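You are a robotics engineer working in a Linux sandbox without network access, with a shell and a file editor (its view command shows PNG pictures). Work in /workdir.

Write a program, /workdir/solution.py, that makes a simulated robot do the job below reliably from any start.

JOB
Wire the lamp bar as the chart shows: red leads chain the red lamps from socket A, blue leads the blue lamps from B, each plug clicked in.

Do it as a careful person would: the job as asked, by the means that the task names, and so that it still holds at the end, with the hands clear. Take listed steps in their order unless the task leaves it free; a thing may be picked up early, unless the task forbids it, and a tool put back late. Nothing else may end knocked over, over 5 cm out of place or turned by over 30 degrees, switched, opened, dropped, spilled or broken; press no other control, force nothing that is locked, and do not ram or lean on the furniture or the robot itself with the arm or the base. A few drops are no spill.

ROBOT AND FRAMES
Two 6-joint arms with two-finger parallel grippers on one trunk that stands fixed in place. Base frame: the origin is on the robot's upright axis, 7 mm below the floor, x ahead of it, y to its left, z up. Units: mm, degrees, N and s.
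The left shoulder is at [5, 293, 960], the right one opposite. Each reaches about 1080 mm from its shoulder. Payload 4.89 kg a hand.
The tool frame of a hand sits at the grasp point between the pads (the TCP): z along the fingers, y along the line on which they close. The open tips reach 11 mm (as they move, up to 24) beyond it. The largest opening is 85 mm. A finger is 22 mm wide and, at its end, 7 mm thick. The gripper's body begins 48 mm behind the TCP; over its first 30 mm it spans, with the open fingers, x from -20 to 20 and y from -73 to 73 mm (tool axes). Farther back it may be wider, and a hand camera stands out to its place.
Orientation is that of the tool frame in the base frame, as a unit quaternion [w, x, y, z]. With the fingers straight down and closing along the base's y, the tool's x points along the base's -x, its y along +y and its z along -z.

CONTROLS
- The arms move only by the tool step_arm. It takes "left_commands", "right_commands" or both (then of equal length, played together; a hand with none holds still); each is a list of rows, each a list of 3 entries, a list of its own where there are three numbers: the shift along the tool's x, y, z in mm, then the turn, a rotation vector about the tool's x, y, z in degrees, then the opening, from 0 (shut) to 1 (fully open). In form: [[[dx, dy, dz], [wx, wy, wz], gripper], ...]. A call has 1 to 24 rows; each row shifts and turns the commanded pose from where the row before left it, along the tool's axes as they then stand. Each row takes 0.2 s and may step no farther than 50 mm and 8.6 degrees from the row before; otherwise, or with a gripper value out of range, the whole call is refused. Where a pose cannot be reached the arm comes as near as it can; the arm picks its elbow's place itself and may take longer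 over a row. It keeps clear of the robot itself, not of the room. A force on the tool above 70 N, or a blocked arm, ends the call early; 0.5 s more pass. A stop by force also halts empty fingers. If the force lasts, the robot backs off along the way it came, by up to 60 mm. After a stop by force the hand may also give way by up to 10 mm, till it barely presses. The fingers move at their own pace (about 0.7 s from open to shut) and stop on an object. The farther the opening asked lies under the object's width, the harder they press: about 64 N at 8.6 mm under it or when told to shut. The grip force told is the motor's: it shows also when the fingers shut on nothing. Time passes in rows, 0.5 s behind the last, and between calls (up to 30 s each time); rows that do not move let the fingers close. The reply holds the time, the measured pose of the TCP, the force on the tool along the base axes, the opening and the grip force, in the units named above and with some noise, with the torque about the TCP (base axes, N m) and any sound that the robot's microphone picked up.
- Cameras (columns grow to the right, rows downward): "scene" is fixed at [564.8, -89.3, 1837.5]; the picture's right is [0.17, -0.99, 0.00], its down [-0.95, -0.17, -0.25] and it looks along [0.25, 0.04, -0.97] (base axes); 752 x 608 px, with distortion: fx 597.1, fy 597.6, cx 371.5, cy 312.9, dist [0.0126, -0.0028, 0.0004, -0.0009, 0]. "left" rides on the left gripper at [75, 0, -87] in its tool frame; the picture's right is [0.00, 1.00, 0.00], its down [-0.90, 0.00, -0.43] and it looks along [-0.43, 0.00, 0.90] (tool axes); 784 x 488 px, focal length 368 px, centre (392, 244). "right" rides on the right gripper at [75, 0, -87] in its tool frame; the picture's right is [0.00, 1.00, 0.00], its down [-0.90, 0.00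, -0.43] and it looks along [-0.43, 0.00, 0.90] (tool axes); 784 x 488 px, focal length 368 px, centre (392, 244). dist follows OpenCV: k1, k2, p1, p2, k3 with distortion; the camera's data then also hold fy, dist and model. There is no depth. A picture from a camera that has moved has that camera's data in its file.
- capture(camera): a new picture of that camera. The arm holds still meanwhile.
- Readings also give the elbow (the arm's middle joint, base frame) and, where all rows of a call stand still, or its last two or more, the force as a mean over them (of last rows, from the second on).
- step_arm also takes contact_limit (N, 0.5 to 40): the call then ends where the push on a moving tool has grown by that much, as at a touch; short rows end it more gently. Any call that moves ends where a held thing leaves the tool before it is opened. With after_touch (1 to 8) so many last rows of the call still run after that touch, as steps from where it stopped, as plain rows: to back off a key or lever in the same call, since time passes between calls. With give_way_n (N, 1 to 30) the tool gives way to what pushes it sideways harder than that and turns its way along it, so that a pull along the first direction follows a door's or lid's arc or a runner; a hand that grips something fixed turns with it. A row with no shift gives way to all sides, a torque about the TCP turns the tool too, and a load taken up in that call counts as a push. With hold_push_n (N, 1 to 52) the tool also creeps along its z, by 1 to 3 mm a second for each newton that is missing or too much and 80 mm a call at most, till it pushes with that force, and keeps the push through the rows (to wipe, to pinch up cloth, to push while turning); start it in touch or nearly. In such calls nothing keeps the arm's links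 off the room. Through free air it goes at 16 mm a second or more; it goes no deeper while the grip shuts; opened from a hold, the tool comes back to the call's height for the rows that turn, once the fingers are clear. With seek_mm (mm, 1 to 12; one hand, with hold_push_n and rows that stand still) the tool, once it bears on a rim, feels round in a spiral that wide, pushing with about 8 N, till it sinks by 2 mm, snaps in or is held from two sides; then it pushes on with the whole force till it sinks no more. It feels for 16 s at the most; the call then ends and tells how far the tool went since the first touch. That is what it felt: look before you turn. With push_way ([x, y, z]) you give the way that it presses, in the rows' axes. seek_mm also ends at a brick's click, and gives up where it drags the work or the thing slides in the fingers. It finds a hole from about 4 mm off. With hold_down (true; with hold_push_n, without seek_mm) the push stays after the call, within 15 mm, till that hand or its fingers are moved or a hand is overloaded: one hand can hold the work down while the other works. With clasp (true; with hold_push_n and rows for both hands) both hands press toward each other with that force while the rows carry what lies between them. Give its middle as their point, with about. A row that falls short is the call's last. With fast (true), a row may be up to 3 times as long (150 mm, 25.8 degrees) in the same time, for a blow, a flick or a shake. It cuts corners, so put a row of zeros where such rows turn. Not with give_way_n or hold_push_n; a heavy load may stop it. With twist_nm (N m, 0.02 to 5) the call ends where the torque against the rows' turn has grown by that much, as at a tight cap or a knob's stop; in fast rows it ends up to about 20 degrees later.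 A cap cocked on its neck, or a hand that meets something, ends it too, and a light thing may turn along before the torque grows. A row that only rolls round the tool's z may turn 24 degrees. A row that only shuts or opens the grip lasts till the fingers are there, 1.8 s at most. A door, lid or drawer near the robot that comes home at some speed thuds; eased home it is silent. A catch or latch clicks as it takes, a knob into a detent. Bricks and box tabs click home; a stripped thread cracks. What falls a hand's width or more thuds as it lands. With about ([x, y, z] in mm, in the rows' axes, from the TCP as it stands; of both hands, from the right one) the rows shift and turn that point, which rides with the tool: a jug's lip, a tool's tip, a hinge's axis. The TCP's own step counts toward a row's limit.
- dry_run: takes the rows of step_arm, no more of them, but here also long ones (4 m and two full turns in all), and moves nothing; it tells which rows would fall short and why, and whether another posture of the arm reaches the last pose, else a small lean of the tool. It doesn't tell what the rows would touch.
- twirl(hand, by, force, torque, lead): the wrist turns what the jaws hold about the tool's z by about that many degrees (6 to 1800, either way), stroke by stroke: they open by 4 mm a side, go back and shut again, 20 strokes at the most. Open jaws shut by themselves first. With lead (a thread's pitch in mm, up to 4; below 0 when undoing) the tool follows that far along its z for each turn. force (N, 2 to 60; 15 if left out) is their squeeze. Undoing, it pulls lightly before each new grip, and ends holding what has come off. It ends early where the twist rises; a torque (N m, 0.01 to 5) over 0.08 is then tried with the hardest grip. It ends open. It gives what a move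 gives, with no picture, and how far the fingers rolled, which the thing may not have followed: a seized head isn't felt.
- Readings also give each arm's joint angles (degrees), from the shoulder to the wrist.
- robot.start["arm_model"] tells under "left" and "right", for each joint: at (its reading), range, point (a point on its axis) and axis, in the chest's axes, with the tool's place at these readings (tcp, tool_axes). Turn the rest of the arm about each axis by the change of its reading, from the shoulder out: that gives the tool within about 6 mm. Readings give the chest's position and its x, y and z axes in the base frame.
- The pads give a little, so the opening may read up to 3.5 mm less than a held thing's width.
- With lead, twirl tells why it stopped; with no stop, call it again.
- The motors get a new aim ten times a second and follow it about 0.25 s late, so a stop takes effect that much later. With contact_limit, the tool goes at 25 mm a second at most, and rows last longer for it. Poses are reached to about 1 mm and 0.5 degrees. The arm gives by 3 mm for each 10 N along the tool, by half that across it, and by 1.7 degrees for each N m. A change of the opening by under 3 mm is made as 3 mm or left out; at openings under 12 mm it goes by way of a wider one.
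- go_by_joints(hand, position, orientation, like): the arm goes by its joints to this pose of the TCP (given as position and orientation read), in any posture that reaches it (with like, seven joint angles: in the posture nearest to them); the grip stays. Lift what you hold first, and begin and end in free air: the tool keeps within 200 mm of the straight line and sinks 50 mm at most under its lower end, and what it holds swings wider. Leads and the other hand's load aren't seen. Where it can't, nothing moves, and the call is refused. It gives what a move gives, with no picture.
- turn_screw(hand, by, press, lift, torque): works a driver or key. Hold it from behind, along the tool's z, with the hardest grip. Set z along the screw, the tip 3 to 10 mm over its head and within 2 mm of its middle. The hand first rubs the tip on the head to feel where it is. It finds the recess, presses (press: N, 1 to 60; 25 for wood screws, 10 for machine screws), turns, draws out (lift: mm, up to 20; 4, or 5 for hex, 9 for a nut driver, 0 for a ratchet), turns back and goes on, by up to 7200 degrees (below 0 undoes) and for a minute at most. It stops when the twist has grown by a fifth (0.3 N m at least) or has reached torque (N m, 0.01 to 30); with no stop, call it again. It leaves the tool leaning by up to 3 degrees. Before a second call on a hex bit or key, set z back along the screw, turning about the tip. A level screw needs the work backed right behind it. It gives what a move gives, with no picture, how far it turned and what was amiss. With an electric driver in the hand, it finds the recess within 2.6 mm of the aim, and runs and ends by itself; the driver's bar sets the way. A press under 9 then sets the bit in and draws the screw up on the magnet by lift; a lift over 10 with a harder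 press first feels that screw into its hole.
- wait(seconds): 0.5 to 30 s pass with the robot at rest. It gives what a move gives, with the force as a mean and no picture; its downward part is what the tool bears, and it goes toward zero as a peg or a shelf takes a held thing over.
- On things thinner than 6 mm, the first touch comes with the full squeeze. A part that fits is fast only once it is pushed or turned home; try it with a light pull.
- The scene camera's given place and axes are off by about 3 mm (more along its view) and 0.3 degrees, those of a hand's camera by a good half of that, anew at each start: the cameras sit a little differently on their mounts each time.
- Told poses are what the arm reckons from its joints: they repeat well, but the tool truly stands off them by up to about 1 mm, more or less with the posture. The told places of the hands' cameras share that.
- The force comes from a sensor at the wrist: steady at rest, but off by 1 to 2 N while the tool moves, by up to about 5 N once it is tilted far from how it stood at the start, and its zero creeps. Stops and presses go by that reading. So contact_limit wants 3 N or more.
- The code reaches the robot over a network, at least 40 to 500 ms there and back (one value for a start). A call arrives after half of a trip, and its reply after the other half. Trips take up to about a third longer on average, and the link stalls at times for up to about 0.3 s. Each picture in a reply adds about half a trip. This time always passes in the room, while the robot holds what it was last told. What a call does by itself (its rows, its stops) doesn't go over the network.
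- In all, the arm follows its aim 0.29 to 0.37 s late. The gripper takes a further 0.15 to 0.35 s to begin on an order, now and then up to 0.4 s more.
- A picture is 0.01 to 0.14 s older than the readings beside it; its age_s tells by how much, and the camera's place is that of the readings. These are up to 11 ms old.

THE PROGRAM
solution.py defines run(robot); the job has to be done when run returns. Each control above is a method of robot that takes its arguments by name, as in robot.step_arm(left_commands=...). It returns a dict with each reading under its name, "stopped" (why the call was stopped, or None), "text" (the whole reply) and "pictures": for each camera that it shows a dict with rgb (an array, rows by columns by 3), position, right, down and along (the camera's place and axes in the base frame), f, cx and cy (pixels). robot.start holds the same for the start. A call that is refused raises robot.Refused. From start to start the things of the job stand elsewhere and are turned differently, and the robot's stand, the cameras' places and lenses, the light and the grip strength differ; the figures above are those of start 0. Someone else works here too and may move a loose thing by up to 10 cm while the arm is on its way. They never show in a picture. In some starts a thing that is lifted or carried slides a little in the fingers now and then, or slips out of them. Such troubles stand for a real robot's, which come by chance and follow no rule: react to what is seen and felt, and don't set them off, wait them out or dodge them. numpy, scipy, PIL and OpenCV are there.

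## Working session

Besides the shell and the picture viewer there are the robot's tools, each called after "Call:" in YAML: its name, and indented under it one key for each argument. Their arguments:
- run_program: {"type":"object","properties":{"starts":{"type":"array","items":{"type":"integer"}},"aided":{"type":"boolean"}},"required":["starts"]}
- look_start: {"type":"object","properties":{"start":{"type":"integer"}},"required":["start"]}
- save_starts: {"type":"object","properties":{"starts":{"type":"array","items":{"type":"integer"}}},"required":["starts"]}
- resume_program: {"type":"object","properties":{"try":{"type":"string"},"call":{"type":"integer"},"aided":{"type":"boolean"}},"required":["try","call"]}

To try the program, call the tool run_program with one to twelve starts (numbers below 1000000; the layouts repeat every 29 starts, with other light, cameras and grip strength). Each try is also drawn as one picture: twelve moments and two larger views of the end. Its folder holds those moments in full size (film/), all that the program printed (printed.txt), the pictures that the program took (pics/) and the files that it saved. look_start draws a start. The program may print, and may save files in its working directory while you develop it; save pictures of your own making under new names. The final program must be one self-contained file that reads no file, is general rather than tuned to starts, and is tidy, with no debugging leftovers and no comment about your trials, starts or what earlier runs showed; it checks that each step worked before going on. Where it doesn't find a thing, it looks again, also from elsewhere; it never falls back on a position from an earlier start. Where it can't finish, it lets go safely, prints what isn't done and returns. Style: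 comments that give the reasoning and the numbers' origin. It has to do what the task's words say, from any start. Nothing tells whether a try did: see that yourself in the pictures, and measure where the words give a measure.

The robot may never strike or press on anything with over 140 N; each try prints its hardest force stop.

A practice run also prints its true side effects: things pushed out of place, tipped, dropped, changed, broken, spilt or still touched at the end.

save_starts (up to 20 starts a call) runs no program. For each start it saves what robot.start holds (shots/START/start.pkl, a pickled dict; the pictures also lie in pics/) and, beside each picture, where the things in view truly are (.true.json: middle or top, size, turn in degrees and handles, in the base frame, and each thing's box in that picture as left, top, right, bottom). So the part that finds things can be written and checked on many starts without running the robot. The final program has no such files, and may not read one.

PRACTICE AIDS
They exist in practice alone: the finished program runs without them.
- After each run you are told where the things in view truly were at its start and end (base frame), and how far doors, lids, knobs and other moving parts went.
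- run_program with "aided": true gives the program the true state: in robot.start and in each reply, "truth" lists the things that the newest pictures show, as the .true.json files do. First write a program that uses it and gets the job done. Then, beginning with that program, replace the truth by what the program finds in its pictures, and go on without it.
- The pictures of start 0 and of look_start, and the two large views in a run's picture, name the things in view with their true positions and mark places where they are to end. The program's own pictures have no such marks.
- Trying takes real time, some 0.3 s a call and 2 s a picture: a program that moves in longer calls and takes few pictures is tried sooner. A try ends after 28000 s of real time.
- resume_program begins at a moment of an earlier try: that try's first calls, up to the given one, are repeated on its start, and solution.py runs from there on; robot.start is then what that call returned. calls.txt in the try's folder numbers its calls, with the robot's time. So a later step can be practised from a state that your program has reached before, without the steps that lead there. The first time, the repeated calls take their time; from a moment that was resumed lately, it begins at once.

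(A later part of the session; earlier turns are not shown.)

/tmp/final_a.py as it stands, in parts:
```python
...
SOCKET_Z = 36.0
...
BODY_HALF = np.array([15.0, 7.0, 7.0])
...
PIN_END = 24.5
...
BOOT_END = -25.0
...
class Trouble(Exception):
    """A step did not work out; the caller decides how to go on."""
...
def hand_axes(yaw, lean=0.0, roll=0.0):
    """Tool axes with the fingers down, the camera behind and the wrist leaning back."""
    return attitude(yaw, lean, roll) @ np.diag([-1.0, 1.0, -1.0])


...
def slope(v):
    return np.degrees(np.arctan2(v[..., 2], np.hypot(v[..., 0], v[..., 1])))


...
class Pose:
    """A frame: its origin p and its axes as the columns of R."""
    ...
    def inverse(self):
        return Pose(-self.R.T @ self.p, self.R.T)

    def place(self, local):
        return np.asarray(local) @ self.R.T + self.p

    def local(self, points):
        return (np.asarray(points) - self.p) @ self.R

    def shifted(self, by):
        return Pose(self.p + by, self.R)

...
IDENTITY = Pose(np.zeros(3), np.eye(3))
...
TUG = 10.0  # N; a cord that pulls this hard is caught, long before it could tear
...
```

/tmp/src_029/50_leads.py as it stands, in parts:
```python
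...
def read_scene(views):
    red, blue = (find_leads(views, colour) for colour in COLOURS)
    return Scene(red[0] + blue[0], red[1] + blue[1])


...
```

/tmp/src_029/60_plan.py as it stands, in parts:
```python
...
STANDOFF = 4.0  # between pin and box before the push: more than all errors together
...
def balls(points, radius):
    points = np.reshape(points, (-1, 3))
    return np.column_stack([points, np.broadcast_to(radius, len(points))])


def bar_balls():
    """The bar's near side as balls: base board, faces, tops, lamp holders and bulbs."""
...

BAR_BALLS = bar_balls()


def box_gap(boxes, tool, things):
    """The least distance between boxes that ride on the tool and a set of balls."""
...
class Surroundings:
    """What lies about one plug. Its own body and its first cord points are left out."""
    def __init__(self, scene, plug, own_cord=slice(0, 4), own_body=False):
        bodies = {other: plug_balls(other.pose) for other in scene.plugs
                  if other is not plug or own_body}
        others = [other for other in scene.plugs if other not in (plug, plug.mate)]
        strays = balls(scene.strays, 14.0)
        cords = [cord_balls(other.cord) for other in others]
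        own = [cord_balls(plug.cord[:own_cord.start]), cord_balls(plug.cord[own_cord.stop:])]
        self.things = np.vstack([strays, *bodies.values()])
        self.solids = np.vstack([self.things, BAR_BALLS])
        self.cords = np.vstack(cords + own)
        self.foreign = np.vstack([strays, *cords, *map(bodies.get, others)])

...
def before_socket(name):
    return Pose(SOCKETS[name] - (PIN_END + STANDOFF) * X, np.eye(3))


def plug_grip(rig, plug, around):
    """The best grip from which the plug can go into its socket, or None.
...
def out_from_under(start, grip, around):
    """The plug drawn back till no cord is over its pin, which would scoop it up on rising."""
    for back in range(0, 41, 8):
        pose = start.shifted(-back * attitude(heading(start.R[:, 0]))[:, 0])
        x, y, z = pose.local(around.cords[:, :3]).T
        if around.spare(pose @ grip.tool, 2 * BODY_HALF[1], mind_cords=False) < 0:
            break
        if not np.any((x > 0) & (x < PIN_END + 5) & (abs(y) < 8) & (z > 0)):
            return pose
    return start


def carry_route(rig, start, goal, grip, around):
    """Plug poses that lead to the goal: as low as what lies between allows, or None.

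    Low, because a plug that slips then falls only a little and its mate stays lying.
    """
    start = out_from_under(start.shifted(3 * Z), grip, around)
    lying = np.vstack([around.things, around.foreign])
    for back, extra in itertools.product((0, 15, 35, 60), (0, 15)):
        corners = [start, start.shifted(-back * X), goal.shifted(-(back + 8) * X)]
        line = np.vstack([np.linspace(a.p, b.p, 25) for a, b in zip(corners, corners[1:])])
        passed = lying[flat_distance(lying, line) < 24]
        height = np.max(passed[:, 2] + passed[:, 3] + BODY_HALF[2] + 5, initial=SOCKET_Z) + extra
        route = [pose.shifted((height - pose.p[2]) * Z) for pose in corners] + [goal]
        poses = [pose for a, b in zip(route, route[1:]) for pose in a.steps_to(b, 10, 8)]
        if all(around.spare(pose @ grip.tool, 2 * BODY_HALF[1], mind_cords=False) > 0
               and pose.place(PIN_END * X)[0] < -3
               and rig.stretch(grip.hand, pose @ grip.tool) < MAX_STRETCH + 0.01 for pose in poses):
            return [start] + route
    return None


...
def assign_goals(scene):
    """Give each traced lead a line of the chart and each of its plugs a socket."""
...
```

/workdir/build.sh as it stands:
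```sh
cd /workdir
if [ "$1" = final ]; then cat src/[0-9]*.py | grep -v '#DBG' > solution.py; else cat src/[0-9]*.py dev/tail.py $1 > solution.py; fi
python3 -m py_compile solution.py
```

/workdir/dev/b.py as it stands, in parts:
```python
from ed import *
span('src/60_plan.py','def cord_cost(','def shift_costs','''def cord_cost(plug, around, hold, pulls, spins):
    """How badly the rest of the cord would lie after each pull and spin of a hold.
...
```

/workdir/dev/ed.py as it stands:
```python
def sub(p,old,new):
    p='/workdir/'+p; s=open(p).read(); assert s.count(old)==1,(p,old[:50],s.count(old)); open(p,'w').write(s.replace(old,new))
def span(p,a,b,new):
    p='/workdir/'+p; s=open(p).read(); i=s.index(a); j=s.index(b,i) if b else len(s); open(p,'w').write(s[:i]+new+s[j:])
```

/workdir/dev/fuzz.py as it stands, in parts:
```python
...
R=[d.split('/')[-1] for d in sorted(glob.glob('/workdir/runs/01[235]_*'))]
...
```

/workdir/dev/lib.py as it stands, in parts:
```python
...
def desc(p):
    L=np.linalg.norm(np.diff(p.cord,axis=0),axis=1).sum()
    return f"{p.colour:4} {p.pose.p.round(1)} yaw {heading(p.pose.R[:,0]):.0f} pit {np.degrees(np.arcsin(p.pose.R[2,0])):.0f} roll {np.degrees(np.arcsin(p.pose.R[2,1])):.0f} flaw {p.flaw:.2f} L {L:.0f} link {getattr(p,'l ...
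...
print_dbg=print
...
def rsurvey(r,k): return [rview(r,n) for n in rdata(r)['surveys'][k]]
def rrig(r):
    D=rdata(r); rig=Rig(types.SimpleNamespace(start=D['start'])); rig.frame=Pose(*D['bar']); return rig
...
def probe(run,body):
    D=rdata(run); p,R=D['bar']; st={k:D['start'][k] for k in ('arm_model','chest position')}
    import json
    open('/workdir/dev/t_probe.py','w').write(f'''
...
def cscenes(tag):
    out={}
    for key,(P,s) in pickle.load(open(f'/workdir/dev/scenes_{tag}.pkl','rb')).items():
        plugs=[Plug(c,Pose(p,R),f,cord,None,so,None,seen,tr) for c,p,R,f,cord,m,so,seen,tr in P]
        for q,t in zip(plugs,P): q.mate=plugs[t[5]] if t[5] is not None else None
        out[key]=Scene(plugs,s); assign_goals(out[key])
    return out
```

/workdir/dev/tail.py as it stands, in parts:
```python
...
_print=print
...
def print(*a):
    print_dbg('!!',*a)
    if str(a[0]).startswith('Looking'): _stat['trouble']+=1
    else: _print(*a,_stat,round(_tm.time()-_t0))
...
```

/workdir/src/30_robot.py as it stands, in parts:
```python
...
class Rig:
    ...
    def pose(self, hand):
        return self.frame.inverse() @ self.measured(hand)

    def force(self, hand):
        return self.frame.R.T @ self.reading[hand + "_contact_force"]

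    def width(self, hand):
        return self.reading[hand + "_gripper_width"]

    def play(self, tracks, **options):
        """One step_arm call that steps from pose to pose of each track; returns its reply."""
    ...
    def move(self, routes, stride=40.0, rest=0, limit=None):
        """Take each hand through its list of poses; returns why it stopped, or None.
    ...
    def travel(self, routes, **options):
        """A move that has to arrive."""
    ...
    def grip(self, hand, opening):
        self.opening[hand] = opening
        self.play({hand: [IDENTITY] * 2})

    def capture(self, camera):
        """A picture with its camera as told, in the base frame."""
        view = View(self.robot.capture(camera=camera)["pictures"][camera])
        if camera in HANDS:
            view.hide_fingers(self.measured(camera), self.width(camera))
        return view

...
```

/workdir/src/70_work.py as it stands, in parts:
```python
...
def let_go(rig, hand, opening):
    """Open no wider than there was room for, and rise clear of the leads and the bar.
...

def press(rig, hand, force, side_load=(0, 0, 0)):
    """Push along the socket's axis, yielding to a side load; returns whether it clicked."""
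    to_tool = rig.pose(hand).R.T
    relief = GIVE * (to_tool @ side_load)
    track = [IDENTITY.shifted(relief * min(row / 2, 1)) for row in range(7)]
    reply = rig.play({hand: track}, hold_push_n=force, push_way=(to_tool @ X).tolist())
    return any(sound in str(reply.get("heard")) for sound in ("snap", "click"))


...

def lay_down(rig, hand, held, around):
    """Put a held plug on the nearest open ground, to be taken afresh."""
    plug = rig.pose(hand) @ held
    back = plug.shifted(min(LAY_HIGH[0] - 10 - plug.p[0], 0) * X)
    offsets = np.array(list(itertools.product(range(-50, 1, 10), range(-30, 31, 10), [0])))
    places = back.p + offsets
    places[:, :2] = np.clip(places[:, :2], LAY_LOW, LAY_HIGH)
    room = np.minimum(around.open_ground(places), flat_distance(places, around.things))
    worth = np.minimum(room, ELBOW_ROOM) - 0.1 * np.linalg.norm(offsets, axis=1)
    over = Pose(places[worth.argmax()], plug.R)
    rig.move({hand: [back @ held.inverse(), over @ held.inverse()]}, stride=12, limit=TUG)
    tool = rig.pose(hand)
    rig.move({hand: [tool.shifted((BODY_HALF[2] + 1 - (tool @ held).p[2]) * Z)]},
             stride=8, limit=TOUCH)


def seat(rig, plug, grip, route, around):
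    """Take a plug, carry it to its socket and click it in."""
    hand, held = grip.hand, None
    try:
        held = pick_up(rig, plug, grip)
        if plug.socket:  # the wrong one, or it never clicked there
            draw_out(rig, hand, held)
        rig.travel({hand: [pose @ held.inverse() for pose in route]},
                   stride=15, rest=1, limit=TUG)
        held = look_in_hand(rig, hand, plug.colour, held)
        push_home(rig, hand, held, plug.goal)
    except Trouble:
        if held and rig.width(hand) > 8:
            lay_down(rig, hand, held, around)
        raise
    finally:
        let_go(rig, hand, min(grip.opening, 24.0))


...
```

View /workdir/v/a.png

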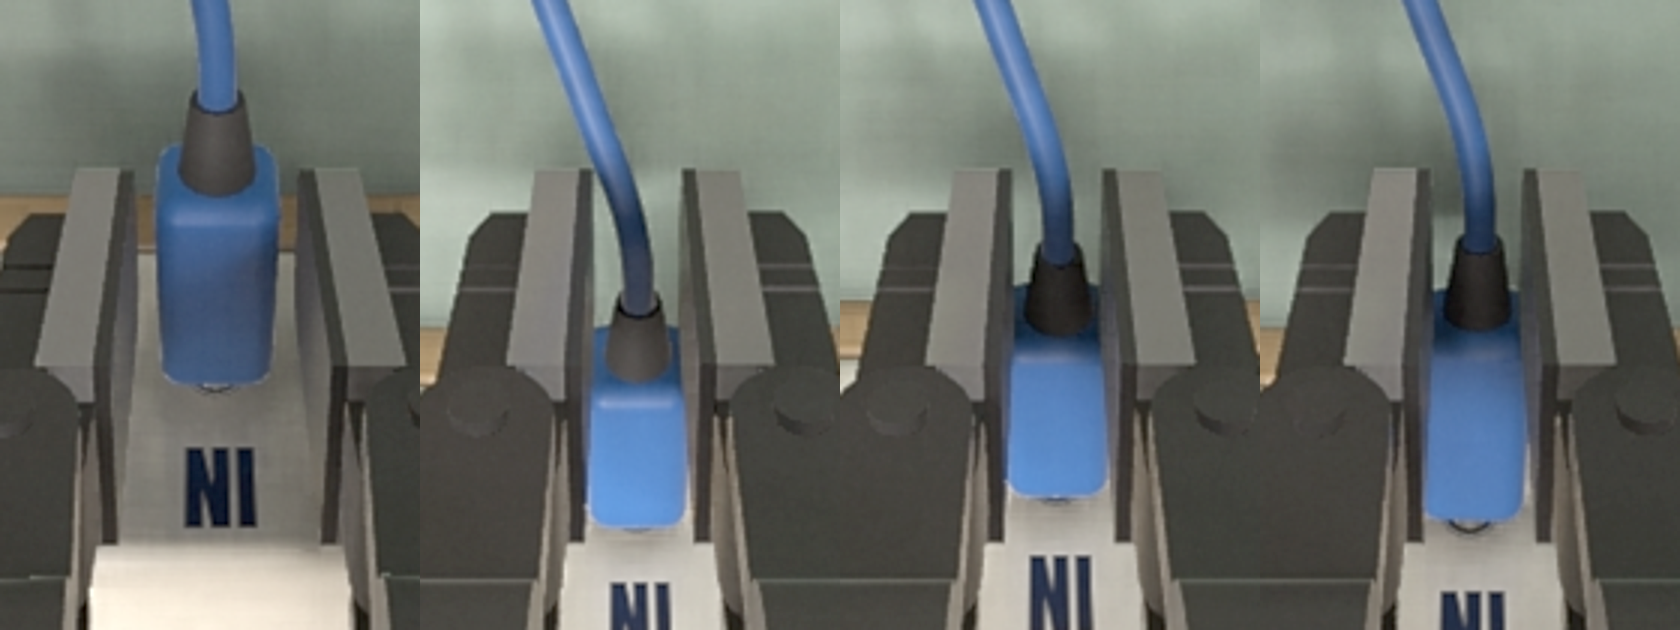

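```bash
cd /workdir && cd dev && python3 - <<'EOF'
from lib import *
probe('034_start36955','''
    h='right'; rig.opening[h]=0.0
    def show(t): _print(t,rig.pose(h).p.round(1),rig.force(h).round(1),rig.width(h),rig.reading.pop('heard',None),rig.reading.get('stopped'))
    show('start'); press(rig,h,2.0); show(2)
    rig.grip(h,19.0)
    t=rig.pose(h); c=t.place([-11,0,24]); _print('corner',c.round(1))
    rig.travel({h:[t.shifted((-42-c[0])*X-3*Z)]},stride=8,limit=TUG); rig.grip(h,10.0); show('behind')
    f0=rig.force(h)
    press(rig,h,5.0); show(5); rig.grip(h,0.0); show('shut'); rig.capture(h)
    for f in (20,30,40,52):
        press(rig,h,f,(rig.force(h)-f0)*[0,1,1]); show(f)
    rig.capture(h)
    rig.move({h:[rig.pose(h).shifted(2*X)]},stride=0.5,rest=2,limit=TUG); show('+2')
    press(rig,h,2.0); show(2)
    let_go(rig,h,24.0)
''')
EOF
cd .. && sh build.sh dev/t_probe.py
```

```text
(no output)
```

Call:
resume_program:
  try: "034_start36955"
  call: 36

```text
start 36955: the program ran to its end; ended at 91 s after 18 calls; force stops 0; side effects: none; picture: runs/036_start36955/film.png
truly, at the start (base frame, mm): red plug lead middle [722.0, 274.0, 737.0]; red barrel plug middle [776.0, 193.0, 745.0], turned -176.0 degrees; red barrel plug middle [695.0, 186.0, 745.0], turned -169.0 degrees; red plug lead middle [668.0, -69.0, 741.0]; red barrel plug middle [749.0, -38.0, 745.0], turned -95.0 degrees; red barrel plug middle [759.0, -105.0, 745.0], turned -92.0 degrees; red plug lead middle [680.0, -281.0, 741.0]; red barrel plug middle [765.0, -245.0, 745.0], turned -87.0 degrees; red barrel plug middle [768.0, -311.0, 745.0], turned -87.0 degrees; blue plug lead middle [742.0, 45.0, 741.0]; blue barrel plug middle [811.0, 94.0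, 745.0], turned -67.0 degrees; blue barrel plug middle [837.0, 40.0, 745.0], turned -97.0 degrees; blue plug lead middle [676.0, -148.0, 741.0]; blue barrel plug middle [779.0, -156.0, 745.0], turned -103.0 degrees; blue barrel plug middle [729.0, -209.0, 745.0], turned -109.0 degrees; blue plug lead middle [625.0, -319.0, 743.0]
truly, at the end (base frame, mm): red plug lead middle [722.0, 274.0, 737.0]; red barrel plug middle [776.0, 193.0, 745.0], turned -176.0 degrees; red barrel plug middle [695.0, 186.0, 745.0], turned -169.0 degrees; red plug lead middle [668.0, -69.0, 741.0]; red barrel plug middle [749.0, -38.0, 745.0], turned -95.0 degrees; red barrel plug middle [759.0, -105.0, 745.0], turned -92.0 degrees; red plug lead middle [680.0, -281.0, 741.0]; red barrel plug middle [765.0, -245.0, 745.0], turned -87.0 degrees; blue plug lead middle [758.0, 9.0, 752.0]; blue barrel plug middle [813.0, 90.0, 745.0], turned -48.0 degrees; blue barrel plug middle [858.0, -14.0, 774.0], turned -95.0 degrees; blue plug lead middle [676.0, -148.0, 741.0]; blue barrel plug middle [779.0, -156.0, 745.0], turned -103.0 degrees; blue barrel plug middle [729.0, -209.0, 745.0], turned -109.0 degrees; blue plug lead middle [625.0, -319.0, 743.0]; blue barrel plug middle [729.0, -289.0, 745.0], turned -89.0 degrees
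start [ -23.5 -199.7   56.5] [-39.   -5.6   2.8] 14.0 None None
2 [ -24.  -200.2   55.6] [-1.5  1.1 -4. ] 14.0 None None
corner [  -9.1 -200.1   33.9]
behind [ -56.8 -200.5   54.2] [-0.3 -0.   0.8] 10.4 None None
5 [ -52.2 -200.8   54. ] [-1.1 -0.4 -0.1] 10.4 None None
shut [ -52.1 -200.9   54.1] [-0.7 -1.  -0.2] 7.6 None None
20 [ -51.8 -200.3   53.9] [-19.4  -2.8   3.4] 7.6 None None
30 [ -51.8 -199.6   53.7] [-29.1  -3.4   3. ] 7.6 None None
40 [ -50.9 -199.2   53.2] [-39.5  -3.3   1.8] 7.6 None None
52 [ -47.  -199.3   53.8] [-53.5  -7.1   5.8] 7.6 snap None
+2 [ -46.9 -199.3   53.9] [-56.7  -7.5   6.8] 7.6 None None
2 [ -47.7 -200.1   53.1] [-2.3  2.3 -2.6] 7.6 None None
```

```bash
cd /workdir && python3 - <<'EOF'
import sys; sys.path.insert(0,'dev')
from ed import *
span('src/70_work.py','def press(','def lay_down(','''def heard_click(reply):
    return any(sound in str(reply.get("heard")) for sound in ("snap", "click"))


def press(rig, hand, force, side_load=(0, 0, 0)):
    """Push along the socket's axis, yielding to a side load; returns whether it clicked."""
    to_tool = rig.pose(hand).R.T
    relief = GIVE * (to_tool @ side_load)
    track = [IDENTITY.shifted(relief * min(row / 2, 1)) for row in range(7)]
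    return heard_click(rig.play({hand: track}, hold_push_n=force, push_way=(to_tool @ X).tolist()))


def press_till_click(rig, hand, unloaded, inside=False):
    """Push a held plug ever harder; returns whether it clicked.

    The arm bends as it pushes, which loads the pin sideways by a fifth of the push and can
    wedge it. So each step yields to the side load, as against the unloaded reading.
    """
    clicked = press(rig, hand, 8.0)
    touched = rig.pose(hand).p[0]
    for force in (20.0, 30.0, 40.0, 52.0):  # the stiffest push fits take 49 N
        # On the box's face the pin gives by 1 mm at most: the hardest push is spared there.
        inside |= rig.pose(hand).p[0] - touched > 1.1
        if not clicked and (inside or force < 50):
            clicked = press(rig, hand, force, (rig.force(hand) - unloaded) * [0, 1, 1])
            last = force  #DBG
    if inside and not clicked:  # the sensor may be 5 N off, which 2 mm more make up for
        track = [rig.pose(hand).shifted(min(row / 2, 2) * X) for row in range(7)]
        clicked = heard_click(rig.play({hand: track}, contact_limit=TUG))
        last = 60  #DBG
    print_dbg("pressed", clicked, locals().get("last"), "sunk", round(rig.pose(hand).p[0] - touched, 1))  #DBG
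    return press(rig, hand, 2.0) or clicked  # else the strained arm springs forward when let go


def grip_from_behind(rig, hand):
    """Regrip a half-seated plug by its boot, where its body stops the pads from sliding."""
    rig.grip(hand, 19.0)
    tool = rig.pose(hand)
    corner = tool.place([-11, 0, 24])  # the pads' foremost, to go behind and under the axis
    behind = np.array([-PIN_END - BODY_HALF[0] - 2, corner[1], SOCKET_Z - 5])
    rig.travel({hand: [tool.shifted(behind - corner)]}, stride=8, limit=TUG)
    rig.grip(hand, 10.0)  # wider than the boot, narrower than the body
    press(rig, hand, 8.0)
    rig.grip(hand, 0.0)
    if not 5 < rig.width(hand) < 10.5:
        raise Trouble("the jaws missed the plug's boot")


def draw_out(rig, hand, held):
    """Pull a plug straight back by its body till the pin is clear of the box."""
    tool = rig.pose(hand)
    depth = (tool @ held).place(PIN_END * X)[0]
    rig.travel({hand: [tool.shifted(-(depth + STANDOFF + 3) * X)]}, stride=2)


def push_home(rig, hand, held, name):
    """Push a held plug straight into a socket till its click is heard.

    The socket draws a pin to its axis from 2.8 mm off, and resists it more the deeper
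    it goes. So aims 3 mm apart leave no gap; the height is the least sure, and varied first.
    """
    for aside, up in ((0, 0), (0, 3), (0, -3), (3, 1.5), (-3, 1.5), (3, -1.5), (-3, -1.5)):
        aim = before_socket(name).shifted(aside * Y + up * Z) @ held.inverse()
        rig.travel({hand: [aim]}, stride=5, limit=TUG)
        unloaded = rig.force(hand)
        if press_till_click(rig, hand, unloaded):
            return
        if rig.pose(hand).p[0] - aim.p[0] > STANDOFF + 4:  # the pin is in: the grip is at fault
            grip_from_behind(rig, hand)
            if press_till_click(rig, hand, unloaded, inside=True):
                return
            break
        draw_out(rig, hand, held)
    raise Trouble(f"no click at socket {name}")


''')
sub('src/70_work.py','''        if held and rig.width(hand) > 8:
''','''        if held and rig.opening[hand] == 0 and rig.width(hand) > 10.5:  # still on the body
''')
sub('src/60_plan.py','''BAR_BALLS = bar_balls()
''','''BAR_BALLS = bar_balls()
PLUG_BOXES = np.array([[-BODY_HALF, BODY_HALF], [[BOOT_END, -3, -3], [PIN_END, 3, 3]]])
''')
sub('src/60_plan.py','''        self.solids = np''','''        self.seated = np.vstack([balls([], 0)] + [bodies[other] for other in bodies if other.socket])
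        self.solids = np''')
sub('src/60_plan.py','''    """The plug drawn back till no cord is over its pin, which would scoop it up on rising."""
''','''    """The plug drawn back till no cord or seated plug is over its pin, to catch it on rising."""
    overhead = np.vstack([around.cords, around.seated])[:, :3]
''')
sub('src/60_plan.py','pose.local(around.cords[:, :3]).T','pose.local(overhead).T')
sub('src/60_plan.py','''               and pose.place(PIN_END * X)[0] < -3
''','''               and pose.place(PIN_END * X)[0] < -3 and box_gap(PLUG_BOXES, pose, around.seated) > 1
''')
EOF
grep -n "socket" src/50_leads.py; grep -n "EDGE_POINTS =" -A4 src/*.py; awk 'length>100{print FILENAME": "FNR}' src/*.py; cd dev; python3 - <<'EOF'
from lib import *
r='034_start31341'; rig=rrig(r)
for k in (12,13,14):
    sc=read_scene(rsurvey(r,k)); assign_goals(sc)
    for p in sc.plugs:
        if p.goal=='2 IN':
            ar=Surroundings(sc,p); g=plug_grip(rig,p,ar); rt=g and carry_route(rig,p.pose,before_socket(p.goal),g,ar)
            print(k,desc(p)[:50],g and g.tool.p.round(1),rt and [q.p.round().tolist() for q in rt])
EOF
ls scenes_*; sed -n 1,30p fuzz.py
```

```text
14:    socket: str = None  # the one it sits in
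145:def socket_of(pose):
146:    """The socket that the pin of a plug so placed is in, if any."""
148:    for name, socket in SOCKETS.items():
149:        if tip[0] > 1.5 and np.linalg.norm((tip - socket)[1:]) < 6:
162:    return Plug(colour, settled(pose), flaw, socket=socket_of(pose))
263:    over the edge. Else, with most of the cord seen or held by a socket, it lies covered.
270:    elif rest < 0.4 * CORD_LENGTH or plug.socket:
src/50_leads.py: 328
src/60_plan.py: 61
src/60_plan.py: 439
src/60_plan.py: 468
src/70_work.py: 68
src/70_work.py: 126
12 blue [ -37.5 -130.9    7. ] yaw -46 pit 0 roll 0 f [-14.2   0.   20.4] [[-49.0, -119.0, 10.0], [-49.0, -119.0, 56.0], [-49.0, -119.0, 56.0], [-36.0, -200.0, 56.0], [-28.0, -200.0, 36.0]]
13 blue [ -30.7 -126.3    7. ] yaw -41 pit 0 roll 0 f [-8.7  0.  21.2] [[-43.0, -116.0, 10.0], [-43.0, -116.0, 57.0], [-43.0, -116.0, 57.0], [-36.0, -200.0, 57.0], [-28.0, -200.0, 36.0]]
14 blue [ -29.5 -127.7    7. ] yaw -40 pit 0 roll 0 f [-11.7   0.   21.2] [[-42.0, -117.0, 10.0], [-42.0, -117.0, 58.0], [-42.0, -117.0, 58.0], [-36.0, -200.0, 58.0], [-28.0, -200.0, 36.0]]
scenes_012.pkl
import lib,sys,traceback,warnings
from lib import *
from multiprocessing import Pool
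lib.print_dbg=lambda *a:None
lib.seat=lambda *a:None; lib.slide=lambda *a:None
R=[d.split('/')[-1] for d in sorted(glob.glob('/workdir/runs/01[235]_*'))]
def one(seed):
    warnings.simplefilter('error',RuntimeWarning)
    g=np.random.default_rng(seed); r=R[g.integers(len(R))]; k=int(g.integers(len(rdata(r)['surveys'])))
    V=rsurvey(r,k)[:8]; mode=seed%6; t=time.process_time()
    spots=np.column_stack([g.uniform(-200,0,6),g.uniform(-650,30,6),np.full(6,10)]); rad=g.uniform(15,70,6); col=g.integers(0,2,6)
    for v in V:
        im=v.rgb.copy()
        if mode==0 and seed<12: im[:]=120*(seed>0)
        elif mode==1 and seed<12: im=np.clip(im+g.normal(0,25,im.shape),0,255).astype(np.uint8)
        elif mode==2:
            for s,a,c in zip(spots,rad,col):
                uv,sc=v.project(s); cv2.circle(im,tuple(np.clip(uv,-3000,3000).astype(int).tolist()),int(a/4/sc),[(200,70,70),(50,90,190)][c],-1)
        else:
            for s,a in list(zip(spots,rad))[:1+mode]:
                uv,sc=v.project(s); cv2.circle(im,tuple(np.clip(uv,-3000,3000).astype(int).tolist()),int(a/sc),(130,150,135),-1)
        v.rgb=im; v.bright=im.max(axis=2).astype(np.float32); v.masks=colour_masks(im,np.ones(3)); v.distances={}
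    try:
        job=Job(rrig(r)); job.scene=read_scene(V); assign_goals(job.scene); job.clicked={p.socket for p in job.scene.plugs}
        m=job.make_a_move(); job.missing()
        for p in job.scene.plugs:
            if not p.traced: job.try_to_seat(p) if p.goal else None; job.try_to_free(p)
        return f"{seed} m{mode} {len(job.scene.plugs)}p {sum(p.traced for p in job.scene.plugs)}t {int(m)} {time.process_time()-t:.0f}s;"
    except Exception: return f"\n{seed} {r} {k} "+traceback.format_exc()[-900:]
if __name__=='__main__':
```

```bash
cd /workdir && python3 - <<'EOF'
import sys; sys.path.insert(0,'dev')
from ed import *
sub('src/60_plan.py','''        self.seated = np.vstack([balls([], 0)] + [bodies[other] for other in bodies if other.socket])
''','''        self.seated = np.vstack([balls([], 0)] + [bodies[one] for one in bodies if one.socket])
''')
EOF
cat > dev/t_weak.py <<'EOF'

_ptc=press_till_click; _cnt=[0]
def press_till_click(rig,hand,unloaded,inside=False):
    if not inside:
        _cnt[0]+=1; x=rig.pose(hand).p[0]; f=8.0
        while f<50:
            if press(rig,hand,f,(rig.force(hand)-unloaded)*[0,1,1]): press(rig,hand,2.0); return True
            if rig.pose(hand).p[0]-x>8.9: break
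            f*=1.17
        press(rig,hand,2.0); print_dbg('!! FAULT weak',round(f)); return False
    r=_ptc(rig,hand,unloaded,inside)
    if _cnt[0]==3: print_dbg('!! FAULT deaf'); return False
    return r
EOF
sh build.sh dev/t_weak.py; cd dev; python3 - <<'EOF'
import lib
from lib import *
lib.print_dbg=lambda *a:None
S=cscenes('012'); n=lost=chg=0
for key,sc in S.items():
    rig=rrig(key[0] if '_' in str(key[0]) else f'012_start{key[0]}')
    for p in sc.plugs:
        if p.goal and not p.socket and p.pose.p[0]>-60:
            ar=Surroundings(sc,p); g=plug_grip(rig,p,ar)
            if not g: continue
            new=carry_route(rig,p.pose,before_socket(p.goal),g,ar); ar.seated=balls([],0); old=carry_route(rig,p.pose,before_socket(p.goal),g,ar)
            n+=1; lost+=bool(old) and not new; chg+=bool(old and new) and any(np.linalg.norm(a.p-b.p)>.1 for a,b in zip(old,new))
print(n,lost,chg)
EOF
```

```text
189 0 0
```

Call:
run_program:
  starts: [743,36955,31341,11649]

```text
start 743: the program ran to its end; ended at 1514 s after 890 calls; force stops 0; side effects: none; picture: runs/037_start743/film.png
truly, at the start (base frame, mm): red plug lead middle [703.0, 211.0, 738.0]; red barrel plug middle [787.0, 244.0, 741.0], turned -68.0 degrees; red barrel plug middle [788.0, 166.0, 741.0], turned -104.0 degrees; red plug lead middle [694.0, 18.0, 737.0]; red barrel plug middle [791.0, 33.0, 741.0], turned -120.0 degrees; red barrel plug middle [758.0, -24.0, 741.0], turned -120.0 degrees; red plug lead middle [690.0, -254.0, 738.0]; red barrel plug middle [775.0, -198.0, 741.0], turned -60.0 degrees; red barrel plug middle [766.0, -263.0, 741.0], turned -56.0 degrees; blue plug lead middle [608.0, 92.0, 737.0]; blue barrel plug middle [694.0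, 112.0, 741.0], turned -112.0 degrees; blue barrel plug middle [686.0, 20.0, 741.0], turned -115.0 degrees; blue plug lead middle [698.0, -167.0, 737.0]; blue barrel plug middle [685.0, -76.0, 741.0], turned -12.0 degrees; blue barrel plug middle [779.0, -109.0, 741.0], turned -60.0 degrees; blue plug lead middle [716.0, -403.0, 737.0]
truly, at the end (base frame, mm): red plug lead middle [753.0, 208.0, 754.0]; red barrel plug middle [837.0, 254.0, 770.0], turned -92.0 degrees; red barrel plug middle [834.0, 149.0, 770.0], turned -93.0 degrees; red plug lead middle [752.0, 24.0, 755.0]; red barrel plug middle [831.0, 107.0, 770.0], turned -91.0 degrees; red barrel plug middle [826.0, -40.0, 770.0], turned -95.0 degrees; red plug lead middle [742.0, -150.0, 755.0]; red barrel plug middle [824.0, -83.0, 770.0], turned -92.0 degrees; red barrel plug middle [817.0, -230.0, 770.0], turned -95.0 degrees; blue plug lead middle [755.0, 133.0, 759.0]; blue barrel plug middle [836.0, 211.0, 770.0], turned -90.0 degrees; blue barrel plug middle [830.0, 54.0, 770.0], turned -90.0 degrees; blue plug lead middle [746.0, -59.0, 754.0]; blue barrel plug middle [828.0, 12.0, 770.0], turned -91.0 degrees; blue barrel plug middle [821.0, -135.0, 770.0], turned -94.0 degrees; blue plug lead middle [736.0, -246.0, 758.0]
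All six leads are wired and clicked in. {'seat': 22, 'slide': 0, 'trouble': 10, 'extra': 0} 1669

start 36955: the program ran to its end; ended at 4787 s after 2564 calls; force stops 0; side effects: none; picture: runs/037_start36955/film.png
truly, at the start (base frame, mm): red plug lead middle [722.0, 274.0, 737.0]; red barrel plug middle [776.0, 193.0, 745.0], turned -176.0 degrees; red barrel plug middle [695.0, 186.0, 745.0], turned -169.0 degrees; red plug lead middle [668.0, -69.0, 741.0]; red barrel plug middle [749.0, -38.0, 745.0], turned -95.0 degrees; red barrel plug middle [759.0, -105.0, 745.0], turned -92.0 degrees; red plug lead middle [680.0, -281.0, 741.0]; red barrel plug middle [765.0, -245.0, 745.0], turned -87.0 degrees; red barrel plug middle [768.0, -311.0, 745.0], turned -87.0 degrees; blue plug lead middle [742.0, 45.0, 741.0]; blue barrel plug middle [811.0, 94.0, 745.0], turned -67.0 degrees; blue barrel plug middle [837.0, 40.0, 745.0], turned -97.0 degrees; blue plug lead middle [676.0, -148.0, 741.0]; blue barrel plug middle [779.0, -156.0, 745.0], turned -103.0 degrees; blue barrel plug middle [729.0, -209.0, 745.0], turned -109.0 degrees; blue plug lead middle [625.0, -319.0, 743.0]
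truly, at the end (base frame, mm): red plug lead middle [786.0, 139.0, 755.0]; red barrel plug middle [875.0, 186.0, 774.0], turned -94.0 degrees; red barrel plug middle [862.0, 81.0, 771.0], turned -95.0 degrees; red plug lead middle [778.0, -27.0, 760.0]; red barrel plug middle [863.0, 39.0, 774.0], turned -94.0 degrees; red barrel plug middle [850.0, -108.0, 773.0], turned -95.0 degrees; red plug lead middle [761.0, -218.0, 762.0]; red barrel plug middle [847.0, -151.0, 774.0], turned -93.0 degrees; red barrel plug middle [834.0, -297.0, 774.0], turned -96.0 degrees; blue plug lead middle [788.0, 69.0, 756.0]; blue barrel plug middle [871.0, 143.0, 774.0], turned -92.0 degrees; blue barrel plug middle [858.0, -13.0, 774.0], turned -96.0 degrees; blue plug lead middle [769.0, -121.0, 760.0]; blue barrel plug middle [855.0, -56.0, 774.0], turned -94.0 degrees; blue barrel plug middle [842.0, -202.0, 774.0], turned -97.0 degrees; blue plug lead middle [750.0, -311.0, 759.0]
Not done: red lead A - 1 IN; blue lead 4 OUT - 6 IN {'seat': 57, 'slide': 3, 'trouble': 47, 'extra': 4} 5390

start 31341: the program ran to its end; ended at 1144 s after 570 calls; force stops 0; side effects: none; picture: runs/037_start31341/film.png
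truly, at the start (base frame, mm): red plug lead middle [671.0, 311.0, 750.0]; red barrel plug middle [774.0, 317.0, 754.0], turned -107.0 degrees; red barrel plug middle [728.0, 241.0, 754.0], turned -114.0 degrees; red plug lead middle [645.0, 12.0, 752.0]; red barrel plug middle [696.0, 80.0, 754.0], turned -63.0 degrees; red barrel plug middle [743.0, 31.0, 755.0], turned -63.0 degrees; red plug lead middle [637.0, -162.0, 753.0]; red barrel plug middle [696.0, -195.0, 754.0], turned -129.0 degrees; red barrel plug middle [730.0, -178.0, 755.0], turned -113.0 degrees; blue plug lead middle [692.0, 164.0, 751.0]; blue barrel plug middle [748.0, 192.0, 754.0], turned -109.0 degrees; blue barrel plug middle [788.0, 160.0, 755.0], turned -115.0 degrees; blue plug lead middle [680.0, -40.0, 751.0]; blue barrel plug middle [774.0, -7.0, 754.0], turned -75.0 degrees; blue barrel plug middle [731.0, -125.0, 754.0], turned -125.0 degrees; blue plug lead middle [805.0, -362.0, 750.0]
truly, at the end (base frame, mm): red plug lead middle [750.0, 247.0, 768.0]; red barrel plug middle [833.0, 303.0, 783.0], turned -88.0 degrees; red barrel plug middle [833.0, 199.0, 783.0], turned -90.0 degrees; red plug lead middle [755.0, 82.0, 770.0]; red barrel plug middle [834.0, 156.0, 782.0], turned -88.0 degrees; red barrel plug middle [836.0, 9.0, 783.0], turned -91.0 degrees; red plug lead middle [760.0, -109.0, 771.0]; red barrel plug middle [836.0, -32.0, 783.0], turned -92.0 degrees; red barrel plug middle [837.0, -180.0, 783.0], turned -92.0 degrees; blue plug lead middle [757.0, 177.0, 771.0]; blue barrel plug middle [833.0, 261.0, 783.0], turned -88.0 degrees; blue barrel plug middle [835.0, 104.0, 782.0], turned -90.0 degrees; blue plug lead middle [759.0, -12.0, 765.0]; blue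 barrel plug middle [835.0, 61.0, 782.0], turned -88.0 degrees; blue barrel plug middle [836.0, -86.0, 782.0], turned -89.0 degrees; blue plug lead middle [757.0, -201.0, 771.0]
All six leads are wired and clicked in. {'seat': 13, 'slide': 3, 'trouble': 1, 'extra': 0} 1195

start 11649: the program ran to its end; ended at 837 s after 505 calls; force stops 0; side effects: none; picture: runs/037_start11649/film.png
truly, at the start (base frame, mm): red plug lead middle [746.0, 201.0, 738.0]; red barrel plug middle [826.0, 265.0, 742.0], turned -76.0 degrees; red barrel plug middle [833.0, 141.0, 742.0], turned -104.0 degrees; red plug lead middle [724.0, 1.0, 738.0]; red barrel plug middle [817.0, 7.0, 742.0], turned -108.0 degrees; red barrel plug middle [797.0, -57.0, 742.0], turned -107.0 degrees; red plug lead middle [636.0, -136.0, 736.0]; red barrel plug middle [738.0, -123.0, 742.0], turned -99.0 degrees; red barrel plug middle [693.0, -214.0, 742.0], turned -120.0 degrees; blue plug lead middle [661.0, 33.0, 739.0]; blue barrel plug middle [717.0, 111.0, 742.0], turned -70.0 degrees; blue barrel plug middle [766.0, 8.0, 742.0], turned -86.0 degrees; blue plug lead middle [757.0, -148.0, 738.0]; blue barrel plug middle [848.0, -140.0, 742.0], turned -103.0 degrees; blue barrel plug middle [833.0, -204.0, 742.0], turned -103.0 degrees; blue plug lead middle [706.0, -326.0, 738.0]
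truly, at the end (base frame, mm): red plug lead middle [815.0, 181.0, 756.0]; red barrel plug middle [902.0, 226.0, 771.0], turned -96.0 degrees; red barrel plug middle [895.0, 122.0, 770.0], turned -96.0 degrees; red plug lead middle [809.0, 12.0, 752.0]; red barrel plug middle [891.0, 80.0, 770.0], turned -95.0 degrees; red barrel plug middle [881.0, -68.0, 770.0], turned -94.0 degrees; red plug lead middle [795.0, -175.0, 755.0]; red barrel plug middle [878.0, -110.0, 771.0], turned -95.0 degrees; red barrel plug middle [867.0, -257.0, 770.0], turned -96.0 degrees; blue plug lead middle [816.0, 111.0, 759.0]; blue barrel plug middle [899.0, 185.0, 771.0], turned -96.0 degrees; blue barrel plug middle [888.0, 26.0, 770.0], turned -94.0 degrees; blue plug lead middle [800.0, -86.0, 758.0]; blue barrel plug middle [884.0, -16.0, 770.0], turned -94.0 degrees; blue barrel plug middle [874.0, -163.0, 770.0], turned -94.0 degrees; blue plug lead middle [786.0, -274.0, 755.0]
All six leads are wired and clicked in. {'seat': 13, 'slide': 0, 'trouble': 1, 'extra': 0} 898
```

```bash
cd /workdir && cp /tmp/final_a.py solution.py; for r in 36955 743; do grep -h -B13 "pressed False" runs/037_start$r/log.txt | cut -c1-100 | sed 's/    call //' | head -45 | grep -v "^--"; echo; done; grep -h "^!! Looking" runs/037*/log.txt | cut -c1-50 | sort | uniq -c
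```

```text
146 276.0 left [-25.3, -105.4, 56.1] F [-1.3, -2.9, -2.3] w 14.0   
!! FAULT weak 28
147 278.3 left [-25.3, -105.4, 56.1] F [-0.0, -0.8, 1.2] w 19.3   
148 280.3 left [-55.9, -104.5, 54.4] F [1.2, -0.4, 1.1] w 19.3   
149 281.8 left [-55.9, -104.5, 54.4] F [1.2, -0.3, 1.3] w 10.4   
150 283.8 left [-49.0, -104.9, 53.6] F [-7.8, 0.3, 0.8] w 10.8   
151 285.5 left [-49.4, -104.7, 53.2] F [-8.6, 0.1, 1.4] w 8.8   
152 287.5 left [-49.4, -104.7, 53.2] F [-8.9, 0.1, 1.3] w 8.8   
153 289.6 left [-49.3, -104.9, 53.2] F [-17.5, 1.0, 2.9] w 8.8   
154 291.6 left [-48.8, -104.9, 52.6] F [-29.5, 1.8, 2.5] w 8.8   
155 293.7 left [-47.8, -105.3, 51.3] F [-38.2, 1.0, 0.7] w 8.8   
156 295.7 left [-47.0, -105.7, 50.1] F [-50.2, 0.9, -0.9] w 8.8   
157 297.7 left [-46.8, -105.7, 50.1] F [-56.3, 3.0, 0.8] w 8.8   
pressed False 60 sunk 2.6
191 360.2 left [-25.4, -105.0, 56.0] F [-1.9, -2.2, -1.1] w 14.0   
!! FAULT weak 21
192 361.6 left [-25.0, -104.3, 57.2] F [0.3, 0.0, 0.5] w 19.6   
193 363.8 left [-55.6, -104.3, 52.4] F [0.4, -0.1, 0.8] w 19.6   
194 365.2 left [-55.7, -104.4, 52.3] F [0.1, 0.1, 1.0] w 10.4   
195 367.3 left [-49.4, -104.6, 50.9] F [-7.8, 0.5, -0.1] w 10.4   
196 368.9 left [-49.5, -104.7, 50.6] F [-9.2, -0.4, 1.1] w 8.8   
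197 370.9 left [-49.5, -104.6, 50.5] F [-9.7, -0.2, 0.7] w 8.8   
198 373.0 left [-49.2, -104.7, 50.7] F [-18.9, 0.5, 1.7] w 8.8   
199 375.0 left [-48.2, -105.2, 50.0] F [-28.1, 0.8, 1.2] w 8.8   
200 377.1 left [-47.4, -105.3, 49.3] F [-39.1, 1.8, 1.4] w 8.8   
201 379.1 left [-46.6, -105.5, 48.0] F [-51.1, 1.2, 1.6] w 8.8   
202 381.1 left [-46.5, -105.7, 47.8] F [-57.8, 3.3, 3.4] w 8.8   
pressed False 60 sunk 3.0
236 444.2 left [-24.5, -105.1, 54.9] F [-2.3, -1.7, -1.5] w 14.0   
!! FAULT weak 21
237 445.6 left [-23.2, -103.9, 55.6] F [0.4, 0.0, 1.3] w 19.6   
238 447.9 left [-57.2, -104.4, 53.2] F [0.3, -0.1, 1.2] w 19.6   
239 449.3 left [-57.3, -104.5, 52.9] F [0.5, 0.2, 1.1] w 10.4   
240 451.3 left [-49.6, -104.7, 51.8] F [-8.4, 0.5, 0.5] w 10.4   
241 452.9 left [-50.1, -104.7, 51.0] F [-9.9, 1.4, 1.0] w 8.8   
242 455.0 left [-50.1, -104.7, 51.1] F [-8.5, 0.7, 0.8] w 8.8   
243 457.0 left [-49.9, -104.7, 51.2] F [-19.2, 0.7, 1.5] w 8.8   
244 459.0 left [-48.8, -105.0, 49.9] F [-28.5, 2.4, 1.5] w 8.8   
245 461.1 left [-47.5, -105.5, 48.2] F [-39.0, 1.8, 1.3] w 8.8   
246 463.1 left [-46.5, -105.4, 47.8] F [-53.7, 3.4, 1.0] w 8.8   
247 465.1 left [-46.4, -105.4, 47.8] F [-57.9, 3.9, 1.0] w 8.8   
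pressed False 60 sunk 3.7

155 256.4 left [-25.2, -200.0, 55.7] F [-4.2, -0.4, -3.8] w 14.0   
!! FAULT weak 15
156 258.1 left [-25.2, -199.9, 55.7] F [-0.4, 0.6, -0.9] w 19.1   
157 260.1 left [-55.4, -199.2, 54.2] F [-0.1, 0.9, -1.0] w 19.1   
158 261.4 left [-55.4, -199.3, 54.3] F [-0.4, 0.5, -1.1] w 10.1   
159 263.3 left [-48.9, -199.7, 53.6] F [-6.5, 1.5, -2.7] w 10.5   
160 264.6 left [-49.1, -199.8, 53.5] F [-7.5, 1.7, -1.2] w 9.0   
161 266.6 left [-49.1, -199.7, 53.5] F [-8.4, 0.5, -1.2] w 9.0   
162 268.5 left [-48.2, -200.1, 52.7] F [-20.0, 1.3, -1.1] w 9.0   
163 270.4 left [-47.5, -200.4, 52.0] F [-28.4, 2.2, -0.7] w 9.0   
164 272.4 left [-46.9, -200.4, 51.7] F [-42.0, 2.7, -0.5] w 9.0   
165 274.3 left [-45.9, -200.4, 52.0] F [-49.1, 3.6, 1.3] w 9.0   
166 276.2 left [-45.7, -200.5, 52.1] F [-56.5, 5.0, 2.3] w 9.0   
pressed False 60 sunk 3.3
197 326.5 left [-24.6, -200.0, 55.6] F [-2.2, -1.2, -2.7] w 14.4   
!! FAULT weak 13
198 327.8 left [-24.7, -200.0, 57.2] F [-0.1, 1.4, -0.9] w 19.1   
199 329.8 left [-55.9, -199.7, 52.2] F [-0.1, 1.0, -0.5] w 19.1   
200 331.2 left [-55.9, -199.7, 52.3] F [0.2, 0.9, -0.2] w 10.1   
201 333.1 left [-49.3, -199.7, 51.7] F [-6.8, 1.3, -1.7] w 10.5   
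202 334.4 left [-49.4, -199.7, 51.6] F [-8.2, 0.5, -0.9] w 9.0   
203 336.3 left [-49.4, -199.7, 51.5] F [-8.2, 0.1, -1.2] w 9.0   
204 338.3 left [-47.9, -200.5, 49.2] F [-19.7, -0.1, -0.5] w 9.0   
205 340.2 left [-47.2, -200.4, 48.7] F [-30.3, 1.7, -0.7] w 9.0   
206 342.1 left [-46.9, -200.7, 48.3] F [-39.5, 4.3, -0.3] w 9.0   
207 344.1 left [-46.5, -200.9, 48.0] F [-52.1, 4.2, -0.2] w 9.0   
208 346.0 left [-46.4, -201.0, 48.1] F [-57.0, 4.6, 2.5] w 8.6   
pressed False 60 sunk 3.0
278 468.0 left [-24.6, -0.1, 56.1] F [-4.6, -0.6, -4.2] w 14.0   
!! FAULT weak 15
279 470.2 left [-24.6, -0.2, 56.1] F [-0.5, 0.5, -0.9] w 19.1   
280 472.2 left [-55.6, 0.2, 55.0] F [0.9, 0.5, -1.1] w 19.1   
281 473.5 left [-55.6, 0.3, 54.8] F [0.7, 0.8, -0.9] w 10.1   
282 475.4 left [-48.9, -0.3, 53.4] F [-7.5, 1.0, -1.6] w 10.9   
283 477.4 left [-49.0, -0.2, 53.0] F [-8.2, 1.0, -0.8] w 9.0   
284 479.3 left [-49.0, -0.2, 53.0] F [-7.9, 1.2, -0.6] w 9.0   
285 481.2 left [-47.7, -0.1, 52.2] F [-18.7, 1.4, -1.1] w 9.0   
286 483.2 left [-47.4, -0.1, 52.0] F [-28.9, 1.7, -0.7] w 9.0   
287 485.1 left [-45.1, -0.2, 52.0] F [-39.4, 0.3, 0.9] w 9.0   
288 487.0 left [-44.8, -0.2, 52.2] F [-52.0, 2.5, 1.6] w 9.0   
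289 488.9 left [-44.6, -0.2, 52.2] F [-56.4, 1.9, 2.5] w 9.0   
pressed False 60 sunk 4.4

     14 !! Looking again: no click at socket 1 IN
      2 !! Looking again: no click at socket 1 OUT
      5 !! Looking again: no click at socket 2 IN
      1 !! Looking again: no click at socket 2 OUT
      1 !! Looking again: no click at socket 3 IN
      4 !! Looking again: no click at socket 3 OUT
     10 !! Looking again: no click at socket 6 IN
      1 !! Looking again: no click at socket A
     21 !! Looking again: the jaws missed the plug's boot
```

```bash
cd /workdir && grep -n "def hand_axes" -A4 src/*.py; grep -n "def slope" -A4 src/*.py; python3 - <<'EOF'
import sys; sys.path.insert(0,'dev')
from ed import *
span('src/70_work.py','def grip_from_behind(','    rig.grip(hand, 10.0)','''def grip_from_behind(rig, hand):
    """Regrip a half-seated plug by its boot, where its body stops the pads from sliding.

    The fingers swing back by 10 degrees about the wrist. Upright, their edges lie flat on
    the body's rear face and don't tilt it.
    """
    rig.grip(hand, 19.0)
    tool = rig.pose(hand)
    axes = hand_axes(0, max(-slope(tool.R[:, 0]) - 10, 0))
    corner = np.array([-PIN_END - BODY_HALF[0] - 2, tool.p[1], SOCKET_Z - 5])
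    rig.travel({hand: [Pose(corner - axes @ [-11, 0, 24], axes)]}, stride=8, limit=TUG)
''')
EOF
cd dev; python3 -c "
from lib import *
print(-slope(hand_axes(0,17)[:,0]))
probe('037_start36955','''
    h='left'; rig.opening[h]=0.0
    grip_from_behind(rig,h); _print(press_till_click(rig,h,np.array([0.5,0,1.0]),True)); let_go(rig,h,24.0)
    _print(open('log.txt').read())
''')"; cd ..; sh build.sh dev/t_probe.py
```

```text
src/10_head.py:82:def hand_axes(yaw, lean=0.0, roll=0.0):
src/10_head.py-83-    """Tool axes with the fingers down, the camera behind and the wrist leaning back."""
src/10_head.py-84-    return attitude(yaw, lean, roll) @ np.diag([-1.0, 1.0, -1.0])
src/10_head.py-85-
src/10_head.py-86-
src/10_head.py:91:def slope(v):
src/10_head.py-92-    return np.degrees(np.arctan2(v[..., 2], np.hypot(v[..., 0], v[..., 1])))
src/10_head.py-93-
src/10_head.py-94-
src/10_head.py-95-def wrap(angle):
17.000000000000004
```

Call:
resume_program:
  try: "037_start36955"
  call: 146

```text
start 36955: the program ran to its end; ended at 309 s after 15 calls; force stops 0; side effects: none; picture: runs/038_start36955/film.png
truly, at the start (base frame, mm): red plug lead middle [722.0, 274.0, 737.0]; red barrel plug middle [776.0, 193.0, 745.0], turned -176.0 degrees; red barrel plug middle [695.0, 186.0, 745.0], turned -169.0 degrees; red plug lead middle [668.0, -69.0, 741.0]; red barrel plug middle [749.0, -38.0, 745.0], turned -95.0 degrees; red barrel plug middle [759.0, -105.0, 745.0], turned -92.0 degrees; red plug lead middle [680.0, -281.0, 741.0]; red barrel plug middle [765.0, -245.0, 745.0], turned -87.0 degrees; red barrel plug middle [768.0, -311.0, 745.0], turned -87.0 degrees; blue plug lead middle [742.0, 45.0, 741.0]; blue barrel plug middle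 [811.0, 94.0, 745.0], turned -67.0 degrees; blue barrel plug middle [837.0, 40.0, 745.0], turned -97.0 degrees; blue plug lead middle [676.0, -148.0, 741.0]; blue barrel plug middle [779.0, -156.0, 745.0], turned -103.0 degrees; blue barrel plug middle [729.0, -209.0, 745.0], turned -109.0 degrees; blue plug lead middle [625.0, -319.0, 743.0]
truly, at the end (base frame, mm): red plug lead middle [763.0, 110.0, 752.0]; red barrel plug middle [822.0, 178.0, 745.0], turned -78.0 degrees; red barrel plug middle [867.0, 81.0, 774.0], turned -95.0 degrees; red plug lead middle [668.0, -69.0, 741.0]; red barrel plug middle [749.0, -38.0, 745.0], turned -95.0 degrees; red barrel plug middle [759.0, -105.0, 745.0], turned -92.0 degrees; red plug lead middle [680.0, -281.0, 741.0]; red barrel plug middle [765.0, -245.0, 745.0], turned -87.0 degrees; red barrel plug middle [768.0, -311.0, 745.0], turned -87.0 degrees; blue plug lead middle [787.0, 68.0, 760.0]; blue barrel plug middle [871.0, 143.0, 774.0], turned -91.0 degrees; blue barrel plug middle [858.0, -13.0, 774.0], turned -95.0 degrees; blue plug lead middle [676.0, -148.0, 741.0]; blue barrel plug middle [779.0, -156.0, 745.0], turned -103.0 degrees; blue barrel plug middle [729.0, -209.0, 745.0], turned -109.0 degrees; blue plug lead middle [625.0, -319.0, 743.0]
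True
    call 1 278.3 left [-25.5, -105.1, 56.0] F [0.4, -0.7, 1.2] w 19.3   
    call 2 280.2 left [-52.5, -104.4, 57.4] F [0.0, -0.5, 1.3] w 19.3   
    call 3 281.6 left [-52.5, -104.4, 57.5] F [0.5, -0.3, 1.2] w 10.4   
    call 4 283.6 left [-45.6, -104.6, 56.6] F [-8.4, -0.0, 2.1] w 10.4   
    call 5 285.3 left [-45.7, -104.5, 56.7] F [-8.7, 0.4, 1.9] w 8.8   
    call 6 287.3 left [-45.7, -104.6, 56.7] F [-8.5, 0.3, 1.6] w 8.8   
    call 7 289.4 left [-45.6, -104.6, 56.8] F [-18.3, 1.2, 4.0] w 8.8   
    call 8 291.4 left [-44.9, -104.6, 57.1] F [-30.5, 2.4, 5.1] w 8.8   
    call 9 293.5 left [-43.9, -104.8, 57.3] F [-41.1, 1.8, 5.4] w 8.8   
    call 10 295.5 left [-39.5, -105.3, 58.2] F [-51.5, 0.5, 4.9] w 8.8 snap  
pressed True 52.0 sunk 6.2
    call 11 297.6 left [-40.4, -104.9, 57.8] F [-2.3, -3.2, -2.5] w 8.8   
    call 12 299.4 left [-40.4, -104.9, 57.9] F [0.2, -0.1, 0.9] w 23.9   
    call 13 302.0 left [-48.8, -103.8, 92.3] F [-0.1, -0.4, 0.7] w 23.9   
    call 14 303.6 left [-48.8, -103.8, 92.6] F [0.3, -0.2, 0.9] w 60.5   
    call 15 308.9 left [-69.7, -104.1, 200.0] F [-0.1, -0.3, 0.7] w 60.5
```

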